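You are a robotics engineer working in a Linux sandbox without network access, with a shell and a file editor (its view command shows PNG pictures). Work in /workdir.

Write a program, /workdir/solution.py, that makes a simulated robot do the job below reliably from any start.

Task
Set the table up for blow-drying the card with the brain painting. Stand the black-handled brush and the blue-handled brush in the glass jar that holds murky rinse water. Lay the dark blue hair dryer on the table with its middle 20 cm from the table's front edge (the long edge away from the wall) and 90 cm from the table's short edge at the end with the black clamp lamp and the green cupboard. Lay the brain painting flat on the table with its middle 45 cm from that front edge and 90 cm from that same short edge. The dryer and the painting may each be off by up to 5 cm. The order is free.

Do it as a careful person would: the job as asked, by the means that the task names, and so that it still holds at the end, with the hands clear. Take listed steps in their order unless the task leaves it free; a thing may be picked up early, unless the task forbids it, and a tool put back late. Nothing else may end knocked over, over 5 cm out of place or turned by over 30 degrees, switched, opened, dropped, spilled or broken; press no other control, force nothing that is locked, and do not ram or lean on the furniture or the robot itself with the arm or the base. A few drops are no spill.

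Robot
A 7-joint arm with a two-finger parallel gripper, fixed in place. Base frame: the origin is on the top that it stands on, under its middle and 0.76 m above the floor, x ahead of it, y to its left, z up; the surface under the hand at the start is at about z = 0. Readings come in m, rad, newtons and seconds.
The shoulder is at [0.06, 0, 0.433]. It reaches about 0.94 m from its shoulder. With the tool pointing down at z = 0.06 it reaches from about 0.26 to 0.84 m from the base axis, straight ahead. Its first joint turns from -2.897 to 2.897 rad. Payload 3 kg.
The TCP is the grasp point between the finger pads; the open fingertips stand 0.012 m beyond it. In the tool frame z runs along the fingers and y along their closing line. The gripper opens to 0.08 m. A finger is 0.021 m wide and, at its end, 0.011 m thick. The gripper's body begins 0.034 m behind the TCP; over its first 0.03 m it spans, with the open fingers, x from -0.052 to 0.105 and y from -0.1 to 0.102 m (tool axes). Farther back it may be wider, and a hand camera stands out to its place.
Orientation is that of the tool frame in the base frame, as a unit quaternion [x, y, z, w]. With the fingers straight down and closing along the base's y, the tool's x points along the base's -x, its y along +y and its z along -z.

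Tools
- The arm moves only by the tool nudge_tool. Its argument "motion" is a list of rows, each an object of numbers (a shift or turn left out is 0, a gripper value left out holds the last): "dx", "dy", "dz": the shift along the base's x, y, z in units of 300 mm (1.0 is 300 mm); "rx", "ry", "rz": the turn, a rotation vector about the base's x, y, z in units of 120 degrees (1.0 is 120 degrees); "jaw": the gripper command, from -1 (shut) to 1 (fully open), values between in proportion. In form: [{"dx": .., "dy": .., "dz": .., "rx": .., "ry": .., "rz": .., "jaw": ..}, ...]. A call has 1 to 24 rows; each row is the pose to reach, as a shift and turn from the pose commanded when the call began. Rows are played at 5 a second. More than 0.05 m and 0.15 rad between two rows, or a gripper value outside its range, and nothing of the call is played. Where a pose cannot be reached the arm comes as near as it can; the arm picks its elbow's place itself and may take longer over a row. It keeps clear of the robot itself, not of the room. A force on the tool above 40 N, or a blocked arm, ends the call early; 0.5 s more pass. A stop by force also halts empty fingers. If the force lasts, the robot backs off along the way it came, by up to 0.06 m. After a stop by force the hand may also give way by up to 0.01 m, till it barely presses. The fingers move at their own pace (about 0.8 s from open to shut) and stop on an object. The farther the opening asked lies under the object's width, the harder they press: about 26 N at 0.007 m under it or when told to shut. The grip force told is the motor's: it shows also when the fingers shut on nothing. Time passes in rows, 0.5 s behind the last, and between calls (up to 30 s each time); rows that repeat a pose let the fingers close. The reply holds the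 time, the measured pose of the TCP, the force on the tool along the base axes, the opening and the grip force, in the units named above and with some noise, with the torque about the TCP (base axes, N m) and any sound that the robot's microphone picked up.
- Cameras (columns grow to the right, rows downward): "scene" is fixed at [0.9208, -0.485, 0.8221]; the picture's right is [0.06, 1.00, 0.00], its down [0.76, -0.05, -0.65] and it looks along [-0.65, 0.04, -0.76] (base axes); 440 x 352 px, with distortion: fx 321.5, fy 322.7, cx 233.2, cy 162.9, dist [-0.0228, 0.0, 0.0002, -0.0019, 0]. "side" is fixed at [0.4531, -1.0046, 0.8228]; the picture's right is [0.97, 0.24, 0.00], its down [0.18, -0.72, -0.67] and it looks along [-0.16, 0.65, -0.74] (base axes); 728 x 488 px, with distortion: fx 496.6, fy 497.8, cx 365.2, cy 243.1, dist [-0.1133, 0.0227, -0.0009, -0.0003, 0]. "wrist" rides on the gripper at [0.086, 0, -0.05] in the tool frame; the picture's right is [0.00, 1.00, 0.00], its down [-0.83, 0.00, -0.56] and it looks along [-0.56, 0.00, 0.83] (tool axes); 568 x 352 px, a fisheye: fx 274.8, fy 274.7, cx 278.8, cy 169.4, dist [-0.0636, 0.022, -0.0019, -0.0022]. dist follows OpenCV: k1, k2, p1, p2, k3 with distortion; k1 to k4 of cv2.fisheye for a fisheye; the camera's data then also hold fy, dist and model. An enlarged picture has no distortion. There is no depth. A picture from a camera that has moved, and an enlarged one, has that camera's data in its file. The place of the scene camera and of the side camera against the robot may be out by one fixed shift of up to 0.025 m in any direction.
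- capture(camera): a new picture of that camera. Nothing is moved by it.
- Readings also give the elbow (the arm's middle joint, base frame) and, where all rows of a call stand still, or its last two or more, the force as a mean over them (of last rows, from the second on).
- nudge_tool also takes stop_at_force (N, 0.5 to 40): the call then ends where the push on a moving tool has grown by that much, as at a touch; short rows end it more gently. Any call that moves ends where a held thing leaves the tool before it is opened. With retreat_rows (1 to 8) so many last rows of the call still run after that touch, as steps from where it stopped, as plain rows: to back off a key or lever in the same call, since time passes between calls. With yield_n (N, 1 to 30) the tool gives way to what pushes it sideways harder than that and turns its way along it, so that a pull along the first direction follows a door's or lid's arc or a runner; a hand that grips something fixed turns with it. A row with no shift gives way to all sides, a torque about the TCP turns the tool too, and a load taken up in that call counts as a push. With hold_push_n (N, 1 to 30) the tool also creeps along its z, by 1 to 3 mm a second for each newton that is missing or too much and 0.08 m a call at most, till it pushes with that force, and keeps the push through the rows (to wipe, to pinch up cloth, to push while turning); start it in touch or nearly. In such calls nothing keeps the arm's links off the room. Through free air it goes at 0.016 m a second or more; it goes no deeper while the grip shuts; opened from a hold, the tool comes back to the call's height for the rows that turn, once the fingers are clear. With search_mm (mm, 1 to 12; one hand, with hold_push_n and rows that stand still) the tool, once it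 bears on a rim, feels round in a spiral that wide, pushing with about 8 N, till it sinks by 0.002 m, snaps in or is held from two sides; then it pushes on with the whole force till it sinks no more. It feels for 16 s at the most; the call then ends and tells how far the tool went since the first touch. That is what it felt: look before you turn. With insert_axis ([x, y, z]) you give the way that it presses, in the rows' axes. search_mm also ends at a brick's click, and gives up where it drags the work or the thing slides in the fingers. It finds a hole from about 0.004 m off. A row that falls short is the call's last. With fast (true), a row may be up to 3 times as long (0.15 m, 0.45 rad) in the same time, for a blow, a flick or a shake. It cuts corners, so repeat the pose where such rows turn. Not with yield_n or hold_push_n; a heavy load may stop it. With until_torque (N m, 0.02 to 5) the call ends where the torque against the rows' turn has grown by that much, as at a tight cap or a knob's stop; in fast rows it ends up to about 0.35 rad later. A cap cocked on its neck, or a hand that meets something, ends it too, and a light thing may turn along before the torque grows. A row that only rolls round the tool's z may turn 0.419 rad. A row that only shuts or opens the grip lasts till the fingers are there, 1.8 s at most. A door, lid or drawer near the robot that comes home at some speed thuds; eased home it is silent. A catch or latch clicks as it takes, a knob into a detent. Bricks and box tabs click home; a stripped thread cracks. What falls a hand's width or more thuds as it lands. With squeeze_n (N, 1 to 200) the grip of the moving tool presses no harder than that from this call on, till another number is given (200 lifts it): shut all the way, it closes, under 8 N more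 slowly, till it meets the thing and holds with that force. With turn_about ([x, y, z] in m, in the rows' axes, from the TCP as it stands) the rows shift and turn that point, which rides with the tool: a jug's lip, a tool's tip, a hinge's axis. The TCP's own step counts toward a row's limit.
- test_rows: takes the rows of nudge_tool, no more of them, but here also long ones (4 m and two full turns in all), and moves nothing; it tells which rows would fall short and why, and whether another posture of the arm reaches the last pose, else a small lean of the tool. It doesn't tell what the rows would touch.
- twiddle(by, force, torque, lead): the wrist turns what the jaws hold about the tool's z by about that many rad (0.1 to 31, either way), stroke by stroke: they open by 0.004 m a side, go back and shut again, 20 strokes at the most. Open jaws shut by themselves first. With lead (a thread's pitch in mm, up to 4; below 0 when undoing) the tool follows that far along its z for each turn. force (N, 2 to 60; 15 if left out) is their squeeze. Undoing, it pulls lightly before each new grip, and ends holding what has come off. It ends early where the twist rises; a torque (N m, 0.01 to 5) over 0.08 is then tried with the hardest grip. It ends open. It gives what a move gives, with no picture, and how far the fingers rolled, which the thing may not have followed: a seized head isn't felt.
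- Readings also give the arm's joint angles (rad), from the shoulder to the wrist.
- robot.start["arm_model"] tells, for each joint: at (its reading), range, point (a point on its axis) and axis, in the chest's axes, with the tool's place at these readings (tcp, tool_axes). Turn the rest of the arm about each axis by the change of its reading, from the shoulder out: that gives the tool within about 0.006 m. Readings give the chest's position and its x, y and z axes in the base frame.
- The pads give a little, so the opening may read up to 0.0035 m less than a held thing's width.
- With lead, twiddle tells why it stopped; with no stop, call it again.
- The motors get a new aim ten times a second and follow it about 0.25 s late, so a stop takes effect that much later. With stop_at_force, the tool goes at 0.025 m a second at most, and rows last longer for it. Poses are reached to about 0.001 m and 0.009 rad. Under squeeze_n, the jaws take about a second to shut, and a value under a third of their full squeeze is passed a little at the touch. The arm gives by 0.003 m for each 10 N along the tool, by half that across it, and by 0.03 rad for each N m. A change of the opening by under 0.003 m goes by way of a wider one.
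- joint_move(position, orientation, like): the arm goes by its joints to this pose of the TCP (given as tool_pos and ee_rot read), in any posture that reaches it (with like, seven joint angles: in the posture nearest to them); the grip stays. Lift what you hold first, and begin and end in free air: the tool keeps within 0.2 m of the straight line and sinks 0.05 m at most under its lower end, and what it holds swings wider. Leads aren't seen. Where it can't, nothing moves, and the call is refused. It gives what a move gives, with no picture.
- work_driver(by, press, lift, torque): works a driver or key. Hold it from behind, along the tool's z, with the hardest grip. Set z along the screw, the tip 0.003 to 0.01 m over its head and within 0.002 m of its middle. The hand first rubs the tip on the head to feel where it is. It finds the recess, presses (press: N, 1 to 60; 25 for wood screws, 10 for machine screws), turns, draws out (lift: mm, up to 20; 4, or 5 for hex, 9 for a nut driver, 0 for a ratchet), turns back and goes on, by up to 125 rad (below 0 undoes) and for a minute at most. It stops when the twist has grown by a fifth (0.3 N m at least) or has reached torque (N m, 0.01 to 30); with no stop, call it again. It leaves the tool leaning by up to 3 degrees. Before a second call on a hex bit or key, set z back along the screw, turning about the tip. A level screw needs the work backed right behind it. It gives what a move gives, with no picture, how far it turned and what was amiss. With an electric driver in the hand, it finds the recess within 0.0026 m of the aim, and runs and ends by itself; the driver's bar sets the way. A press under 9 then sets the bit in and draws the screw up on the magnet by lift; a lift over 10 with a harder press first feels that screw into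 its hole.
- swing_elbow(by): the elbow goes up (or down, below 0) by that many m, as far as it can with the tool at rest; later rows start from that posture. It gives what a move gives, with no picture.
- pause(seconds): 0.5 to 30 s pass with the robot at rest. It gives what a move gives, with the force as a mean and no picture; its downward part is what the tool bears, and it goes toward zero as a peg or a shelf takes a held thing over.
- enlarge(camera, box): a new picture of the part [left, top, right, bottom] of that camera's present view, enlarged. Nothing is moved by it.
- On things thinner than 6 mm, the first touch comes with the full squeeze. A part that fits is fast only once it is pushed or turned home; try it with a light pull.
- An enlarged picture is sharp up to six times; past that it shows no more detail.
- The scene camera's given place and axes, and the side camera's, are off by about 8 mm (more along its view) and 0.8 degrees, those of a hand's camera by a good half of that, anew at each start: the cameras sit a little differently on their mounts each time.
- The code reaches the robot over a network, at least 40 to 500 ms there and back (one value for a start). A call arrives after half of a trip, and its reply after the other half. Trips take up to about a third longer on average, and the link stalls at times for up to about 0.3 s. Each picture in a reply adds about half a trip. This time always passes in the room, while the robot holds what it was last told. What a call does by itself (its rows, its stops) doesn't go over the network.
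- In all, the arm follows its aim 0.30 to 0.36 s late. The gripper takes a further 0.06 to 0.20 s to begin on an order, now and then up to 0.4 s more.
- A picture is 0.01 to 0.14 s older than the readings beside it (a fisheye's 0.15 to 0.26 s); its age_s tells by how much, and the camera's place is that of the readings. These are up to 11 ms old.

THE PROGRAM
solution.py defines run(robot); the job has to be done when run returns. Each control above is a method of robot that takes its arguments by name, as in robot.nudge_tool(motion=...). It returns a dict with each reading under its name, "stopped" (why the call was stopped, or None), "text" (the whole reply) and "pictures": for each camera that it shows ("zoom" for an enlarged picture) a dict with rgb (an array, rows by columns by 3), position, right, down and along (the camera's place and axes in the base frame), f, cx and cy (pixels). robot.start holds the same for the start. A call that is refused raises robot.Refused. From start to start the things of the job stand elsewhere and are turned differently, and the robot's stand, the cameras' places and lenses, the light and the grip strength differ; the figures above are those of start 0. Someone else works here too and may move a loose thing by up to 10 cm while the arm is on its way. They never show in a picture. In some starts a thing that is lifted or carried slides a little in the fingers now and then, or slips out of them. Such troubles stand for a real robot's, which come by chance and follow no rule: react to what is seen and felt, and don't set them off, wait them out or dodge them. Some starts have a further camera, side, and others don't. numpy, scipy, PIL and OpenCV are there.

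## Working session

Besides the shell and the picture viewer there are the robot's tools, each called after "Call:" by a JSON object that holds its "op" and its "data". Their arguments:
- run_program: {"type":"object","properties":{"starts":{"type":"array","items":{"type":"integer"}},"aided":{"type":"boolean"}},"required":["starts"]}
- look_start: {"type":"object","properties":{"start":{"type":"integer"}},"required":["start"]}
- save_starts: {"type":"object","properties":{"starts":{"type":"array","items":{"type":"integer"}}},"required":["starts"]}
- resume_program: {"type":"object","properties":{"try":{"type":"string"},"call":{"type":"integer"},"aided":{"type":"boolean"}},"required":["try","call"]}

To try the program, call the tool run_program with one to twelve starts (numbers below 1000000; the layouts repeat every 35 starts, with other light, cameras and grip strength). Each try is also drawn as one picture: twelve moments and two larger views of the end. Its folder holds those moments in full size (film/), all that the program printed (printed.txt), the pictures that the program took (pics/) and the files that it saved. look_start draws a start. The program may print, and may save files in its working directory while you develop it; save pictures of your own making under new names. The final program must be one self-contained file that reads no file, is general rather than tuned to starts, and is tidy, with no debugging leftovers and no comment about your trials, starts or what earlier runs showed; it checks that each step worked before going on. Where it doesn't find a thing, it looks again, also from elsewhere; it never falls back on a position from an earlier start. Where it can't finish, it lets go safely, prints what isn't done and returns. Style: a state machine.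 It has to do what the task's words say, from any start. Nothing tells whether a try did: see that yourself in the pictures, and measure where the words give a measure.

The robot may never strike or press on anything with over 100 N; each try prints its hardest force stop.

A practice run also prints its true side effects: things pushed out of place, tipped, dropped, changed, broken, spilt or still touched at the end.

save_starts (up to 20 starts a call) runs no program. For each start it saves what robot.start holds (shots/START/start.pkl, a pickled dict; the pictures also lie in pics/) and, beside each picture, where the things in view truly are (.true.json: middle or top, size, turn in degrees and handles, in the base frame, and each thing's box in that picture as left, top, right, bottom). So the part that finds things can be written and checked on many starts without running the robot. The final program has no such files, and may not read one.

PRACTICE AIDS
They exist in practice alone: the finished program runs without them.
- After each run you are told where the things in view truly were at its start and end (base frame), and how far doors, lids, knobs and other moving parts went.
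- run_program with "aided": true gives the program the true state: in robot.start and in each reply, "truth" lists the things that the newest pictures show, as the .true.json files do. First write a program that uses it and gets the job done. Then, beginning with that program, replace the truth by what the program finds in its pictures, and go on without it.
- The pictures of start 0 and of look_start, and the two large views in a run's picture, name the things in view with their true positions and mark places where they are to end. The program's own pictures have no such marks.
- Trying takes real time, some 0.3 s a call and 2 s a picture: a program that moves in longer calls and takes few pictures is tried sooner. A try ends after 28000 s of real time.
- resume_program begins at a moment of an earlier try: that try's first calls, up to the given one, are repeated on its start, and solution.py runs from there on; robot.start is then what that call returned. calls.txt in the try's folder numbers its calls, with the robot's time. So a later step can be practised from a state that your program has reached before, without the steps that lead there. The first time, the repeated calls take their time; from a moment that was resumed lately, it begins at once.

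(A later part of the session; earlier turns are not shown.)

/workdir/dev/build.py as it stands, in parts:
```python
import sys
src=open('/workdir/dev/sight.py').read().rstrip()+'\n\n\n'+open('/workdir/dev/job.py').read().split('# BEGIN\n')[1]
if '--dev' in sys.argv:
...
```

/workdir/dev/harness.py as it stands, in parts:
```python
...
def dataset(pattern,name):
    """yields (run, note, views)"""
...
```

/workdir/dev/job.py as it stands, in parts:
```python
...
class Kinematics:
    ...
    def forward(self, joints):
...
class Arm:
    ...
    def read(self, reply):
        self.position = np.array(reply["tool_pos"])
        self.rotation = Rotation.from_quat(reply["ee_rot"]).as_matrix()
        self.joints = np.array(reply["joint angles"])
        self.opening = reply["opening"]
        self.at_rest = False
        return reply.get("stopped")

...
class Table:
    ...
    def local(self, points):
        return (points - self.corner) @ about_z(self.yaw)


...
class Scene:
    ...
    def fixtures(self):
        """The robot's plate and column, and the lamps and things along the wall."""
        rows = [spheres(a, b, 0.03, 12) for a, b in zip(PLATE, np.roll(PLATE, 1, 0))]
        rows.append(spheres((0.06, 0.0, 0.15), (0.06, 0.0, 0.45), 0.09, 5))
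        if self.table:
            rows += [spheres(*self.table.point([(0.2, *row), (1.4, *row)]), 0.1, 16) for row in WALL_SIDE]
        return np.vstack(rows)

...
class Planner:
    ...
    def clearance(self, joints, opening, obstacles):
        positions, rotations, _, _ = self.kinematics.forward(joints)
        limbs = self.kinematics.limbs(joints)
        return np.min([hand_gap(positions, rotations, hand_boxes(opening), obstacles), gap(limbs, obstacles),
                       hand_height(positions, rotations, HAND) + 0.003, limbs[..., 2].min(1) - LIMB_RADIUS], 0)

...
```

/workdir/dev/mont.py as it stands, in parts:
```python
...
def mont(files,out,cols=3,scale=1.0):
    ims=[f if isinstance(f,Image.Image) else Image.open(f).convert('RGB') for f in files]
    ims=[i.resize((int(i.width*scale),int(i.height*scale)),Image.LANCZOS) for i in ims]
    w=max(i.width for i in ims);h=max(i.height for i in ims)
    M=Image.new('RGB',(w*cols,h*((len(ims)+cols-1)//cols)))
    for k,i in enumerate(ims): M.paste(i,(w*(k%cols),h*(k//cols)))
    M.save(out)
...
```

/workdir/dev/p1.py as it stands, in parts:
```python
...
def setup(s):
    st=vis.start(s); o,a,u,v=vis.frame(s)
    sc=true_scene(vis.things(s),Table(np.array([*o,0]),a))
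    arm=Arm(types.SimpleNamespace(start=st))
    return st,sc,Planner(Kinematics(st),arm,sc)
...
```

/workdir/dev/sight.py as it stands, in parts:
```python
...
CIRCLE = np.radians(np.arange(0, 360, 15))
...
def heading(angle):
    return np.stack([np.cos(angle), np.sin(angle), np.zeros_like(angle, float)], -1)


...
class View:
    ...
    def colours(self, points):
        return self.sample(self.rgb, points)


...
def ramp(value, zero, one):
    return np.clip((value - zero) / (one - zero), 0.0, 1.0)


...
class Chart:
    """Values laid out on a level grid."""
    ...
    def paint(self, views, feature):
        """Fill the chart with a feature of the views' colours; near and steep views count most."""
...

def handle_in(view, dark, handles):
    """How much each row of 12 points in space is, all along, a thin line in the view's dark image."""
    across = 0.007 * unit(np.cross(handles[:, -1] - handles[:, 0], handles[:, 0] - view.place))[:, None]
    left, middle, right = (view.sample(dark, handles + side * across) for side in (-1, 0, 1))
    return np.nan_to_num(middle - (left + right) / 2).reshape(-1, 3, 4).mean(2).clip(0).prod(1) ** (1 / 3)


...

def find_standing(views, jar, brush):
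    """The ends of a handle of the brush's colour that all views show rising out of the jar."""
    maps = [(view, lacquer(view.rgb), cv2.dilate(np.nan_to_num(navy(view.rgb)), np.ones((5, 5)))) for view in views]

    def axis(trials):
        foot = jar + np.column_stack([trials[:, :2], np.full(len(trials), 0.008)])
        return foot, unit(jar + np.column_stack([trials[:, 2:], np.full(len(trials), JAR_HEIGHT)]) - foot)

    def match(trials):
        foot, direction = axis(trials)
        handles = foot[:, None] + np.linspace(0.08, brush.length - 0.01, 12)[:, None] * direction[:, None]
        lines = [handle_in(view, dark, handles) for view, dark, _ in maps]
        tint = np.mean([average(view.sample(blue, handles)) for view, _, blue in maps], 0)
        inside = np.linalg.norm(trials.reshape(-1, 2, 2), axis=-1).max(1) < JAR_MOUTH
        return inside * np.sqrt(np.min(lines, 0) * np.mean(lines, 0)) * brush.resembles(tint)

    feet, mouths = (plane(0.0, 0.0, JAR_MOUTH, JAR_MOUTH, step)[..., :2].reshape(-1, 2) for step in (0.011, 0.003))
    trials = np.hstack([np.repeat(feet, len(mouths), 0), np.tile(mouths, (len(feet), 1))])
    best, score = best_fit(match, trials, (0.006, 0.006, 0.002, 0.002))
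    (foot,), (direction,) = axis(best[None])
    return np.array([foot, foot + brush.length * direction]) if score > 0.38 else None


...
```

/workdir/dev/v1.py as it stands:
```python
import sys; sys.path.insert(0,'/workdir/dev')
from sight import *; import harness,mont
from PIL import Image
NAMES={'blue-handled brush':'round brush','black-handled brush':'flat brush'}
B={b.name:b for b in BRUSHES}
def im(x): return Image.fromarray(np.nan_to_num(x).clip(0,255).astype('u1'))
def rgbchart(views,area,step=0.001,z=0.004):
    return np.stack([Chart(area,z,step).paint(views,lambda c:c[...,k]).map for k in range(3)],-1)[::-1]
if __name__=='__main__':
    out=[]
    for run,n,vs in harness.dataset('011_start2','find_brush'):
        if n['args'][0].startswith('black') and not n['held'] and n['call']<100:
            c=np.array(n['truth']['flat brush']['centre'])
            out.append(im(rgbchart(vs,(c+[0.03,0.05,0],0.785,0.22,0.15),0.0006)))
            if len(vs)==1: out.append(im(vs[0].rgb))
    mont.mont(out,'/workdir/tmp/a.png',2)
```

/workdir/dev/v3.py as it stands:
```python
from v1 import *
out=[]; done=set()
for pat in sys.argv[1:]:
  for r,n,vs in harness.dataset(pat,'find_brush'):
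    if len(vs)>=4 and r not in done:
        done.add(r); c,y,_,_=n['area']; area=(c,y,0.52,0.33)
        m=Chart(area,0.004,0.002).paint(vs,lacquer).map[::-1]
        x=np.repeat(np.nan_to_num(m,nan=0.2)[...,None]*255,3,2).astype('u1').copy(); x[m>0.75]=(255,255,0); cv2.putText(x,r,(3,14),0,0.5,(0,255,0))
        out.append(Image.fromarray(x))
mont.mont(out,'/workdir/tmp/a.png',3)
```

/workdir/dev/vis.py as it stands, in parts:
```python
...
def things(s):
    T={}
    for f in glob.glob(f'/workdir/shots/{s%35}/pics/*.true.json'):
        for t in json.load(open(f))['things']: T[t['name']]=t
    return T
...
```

```bash
cd /workdir/dev; cat > v4.py <<'E'
from v1 import *
out=[]
for spec in sys.argv[1:]:
  run,call=spec.split(':')
  for name in ('find_standing','hold'):
    for r,n,vs in harness.dataset(run,name):
      if n['call']==int(call):
        for v in vs:
            x=np.nan_to_num(v.rgb).clip(0,255).astype('u1').copy(); cv2.putText(x,spec,(3,14),0,0.5,(0,255,0)); out.append(Image.fromarray(x))
        break
mont.mont(out,'/workdir/tmp/a.png',4,0.8)
E
python3 v4.py 014_start31:95 014_start31:149 014_start31:234 014_start31:79 014_start31:133 014_start30:126 014_start20:170; python3 - <<'E'
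import sys; sys.path.insert(0,'/workdir/dev')
from p1 import *
st,sc,P=setup(23); K=P.kinematics
q=np.array([[-0.199, 1.192, -1.15, 1.934, -0.208, 1.086, 2.016],[-0.185, 1.464, -1.091, 1.653, 0.054, 1.264, 2.007],[-0.209, 1.428, -1.068, 1.658, 0.003, 1.264, 2.033],[-0.255, 1.293, -1.031, 1.494, -0.134, 1.466, 2.054]])
print(P.clearance(q,0.026,sc.fixtures())); piv=K.forward(q)[2]
print(sc.table.local(piv[:,2]),sc.table.local(piv[:,3]))
T=vis.things(23); print(T['black lamp head'], sc.table.local(np.array(T['black lamp head']['centre'])))
for s in range(35):
    T=vis.things(s); st,sc,P=setup(s)
    for n in T:
        if 'lamp' in n and 'pan' not in n and s in (0,2,7,20,31): print(s,n,sc.table.local(np.array(T[n].get('centre',T[n].get('top')))),T[n].get('size'))
E
```

```text
[0.03 0.02 0.03 0.04]
[[0.44 0.61 0.55]
 [0.45 0.62 0.47]
 [0.45 0.61 0.48]
 [0.45 0.6  0.52]] [[0.49 0.55 0.52]
 [0.5  0.56 0.43]
 [0.5  0.56 0.44]
 [0.5  0.54 0.48]]
{'name': 'black lamp head', 'centre': [0.442, -0.039, 0.422], 'handles': [[0.414, -0.067, 0.422]], 'moves': 'turns', 'axis': [-0.71, 0.71, 0.0], 'pivot': [0.477, -0.004, 0.422], 'now': -0.0, 'shut_open': [-25.0, 40.0], 'box': [209, -29, 270, -11]} [0.49 0.69 0.42]
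2 black lamp head [0.49 0.69 0.42] None
7 black lamp head [0.49 0.69 0.42] None
20 black lamp head [0.49 0.69 0.42] None
20 white lamp head [0.97 0.78 0.44] None
31 white lamp head [0.97 0.78 0.44] None
31 black lamp head [0.49 0.69 0.42] None
```

View /workdir/tmp/a.png

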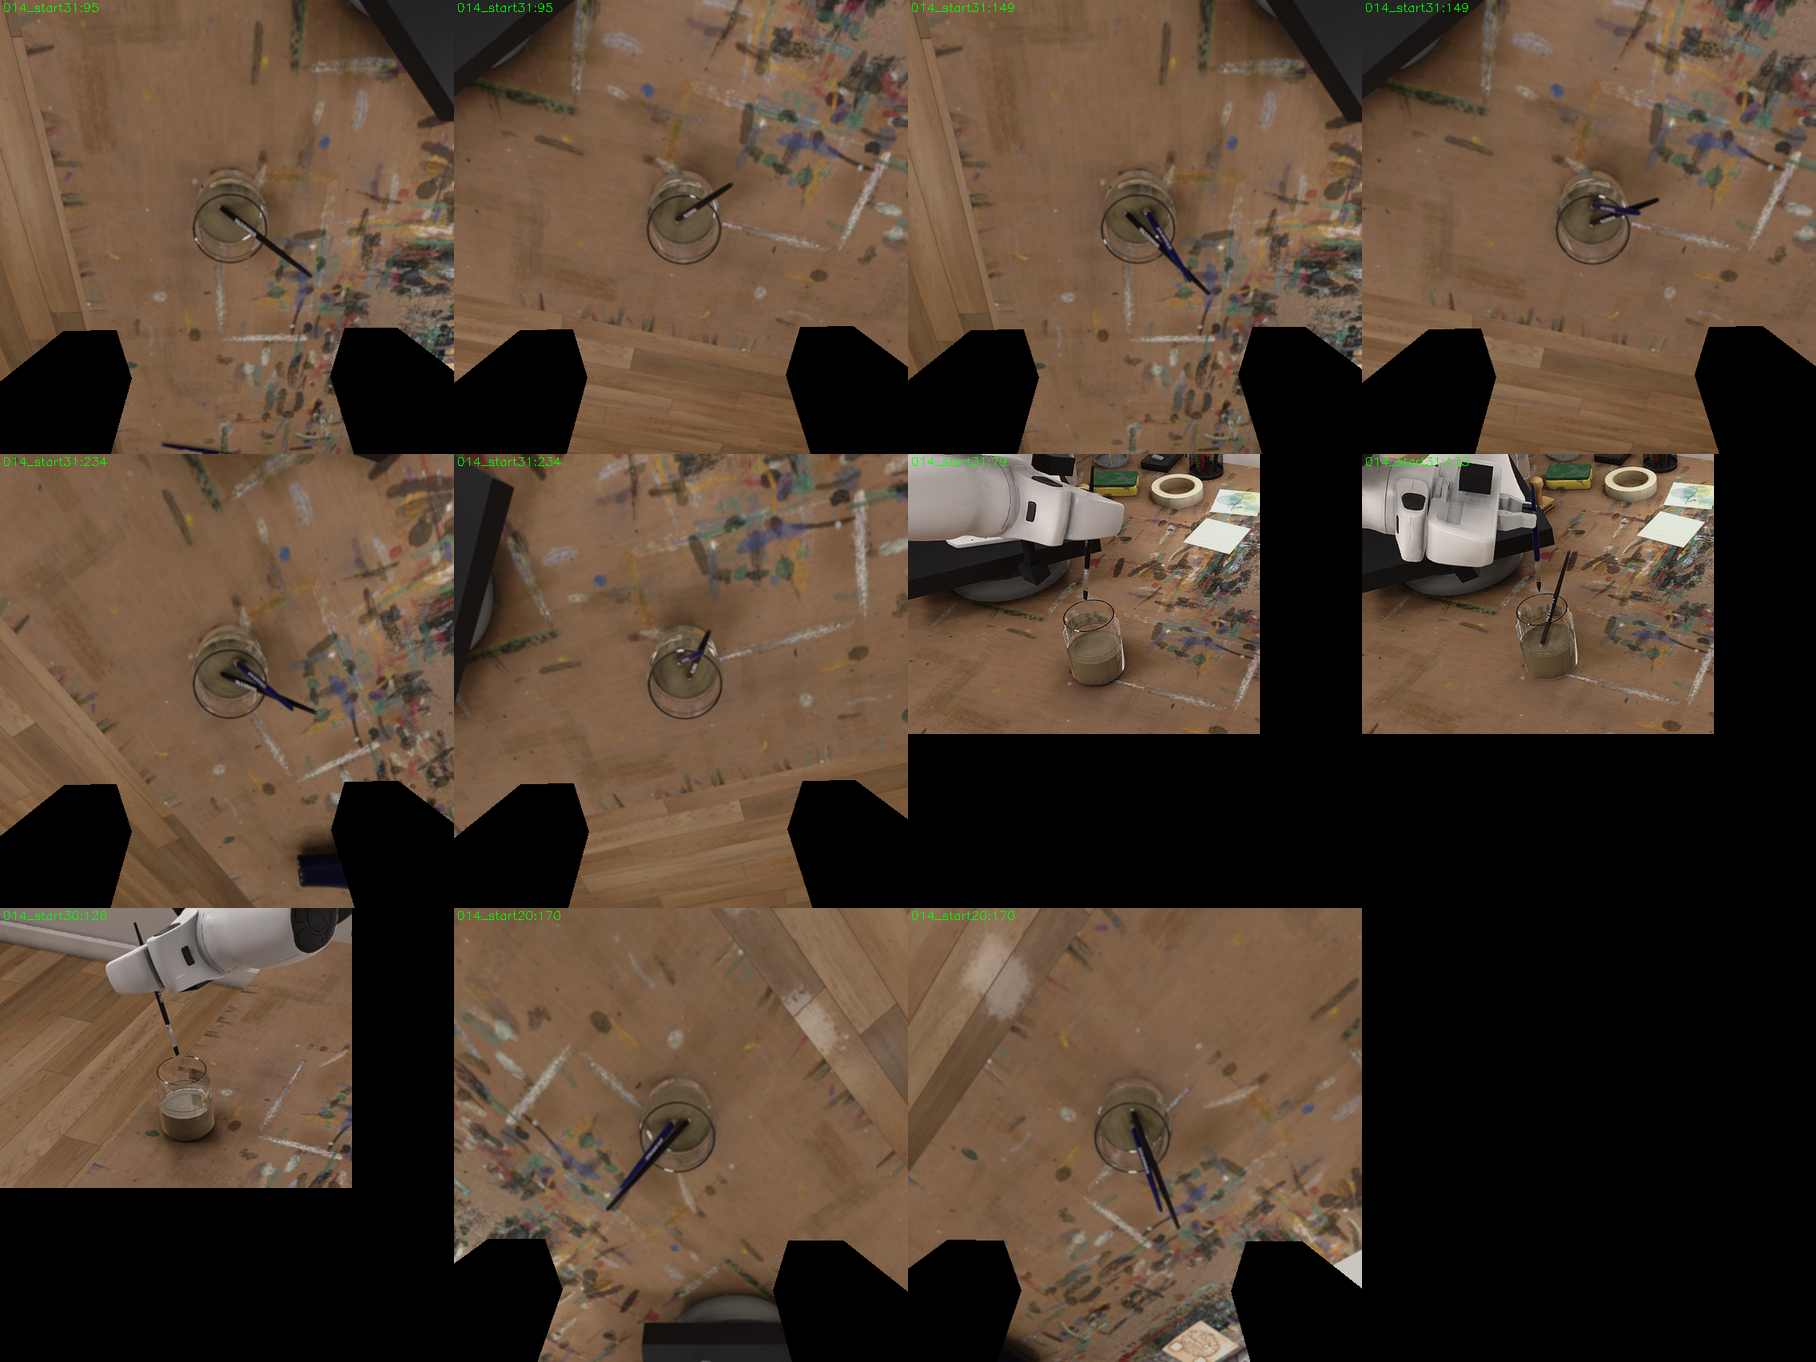

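```bash
cd /workdir/dev; python3 - <<'E'
s=open('sight.py').read()
a=s.index("def handle_in")
s=s[:a]+'''def find_cord(views, area):
    """A chart of the long, thin, black things on the table."""
    chart = Chart(area, 0.005, 0.002).paint(views, lambda colours: ramp(colours.max(-1), 75, 45))
    dark = np.nan_to_num(chart.map)
    thin = cv2.morphologyEx(dark, cv2.MORPH_TOPHAT, cv2.getStructuringElement(cv2.MORPH_ELLIPSE, (9, 9)))
    ends = np.round(9 * heading(CIRCLE[:12])[:, :2]).astype(int)
    strokes = [cv2.line(np.zeros((19, 19), np.uint8), (9 + end).tolist(), (9 - end).tolist(), 1) for end in ends]
    chart.map = ramp(np.max([cv2.morphologyEx(thin, cv2.MORPH_OPEN, stroke) for stroke in strokes], 0), 0.3, 0.6)
    return chart


'''+s[a:]
open('sight.py','w').write(s)
s=open('v3.py').read()
s=s.replace("m=Chart(area,0.004,0.002).paint(vs,lacquer).map[::-1]","m=find_cord(vs,area).map[::-1]")
open('v3.py','w').write(s)
E
python3 v3.py '014*' '011_start[027]'
```

```text
(no output)
```

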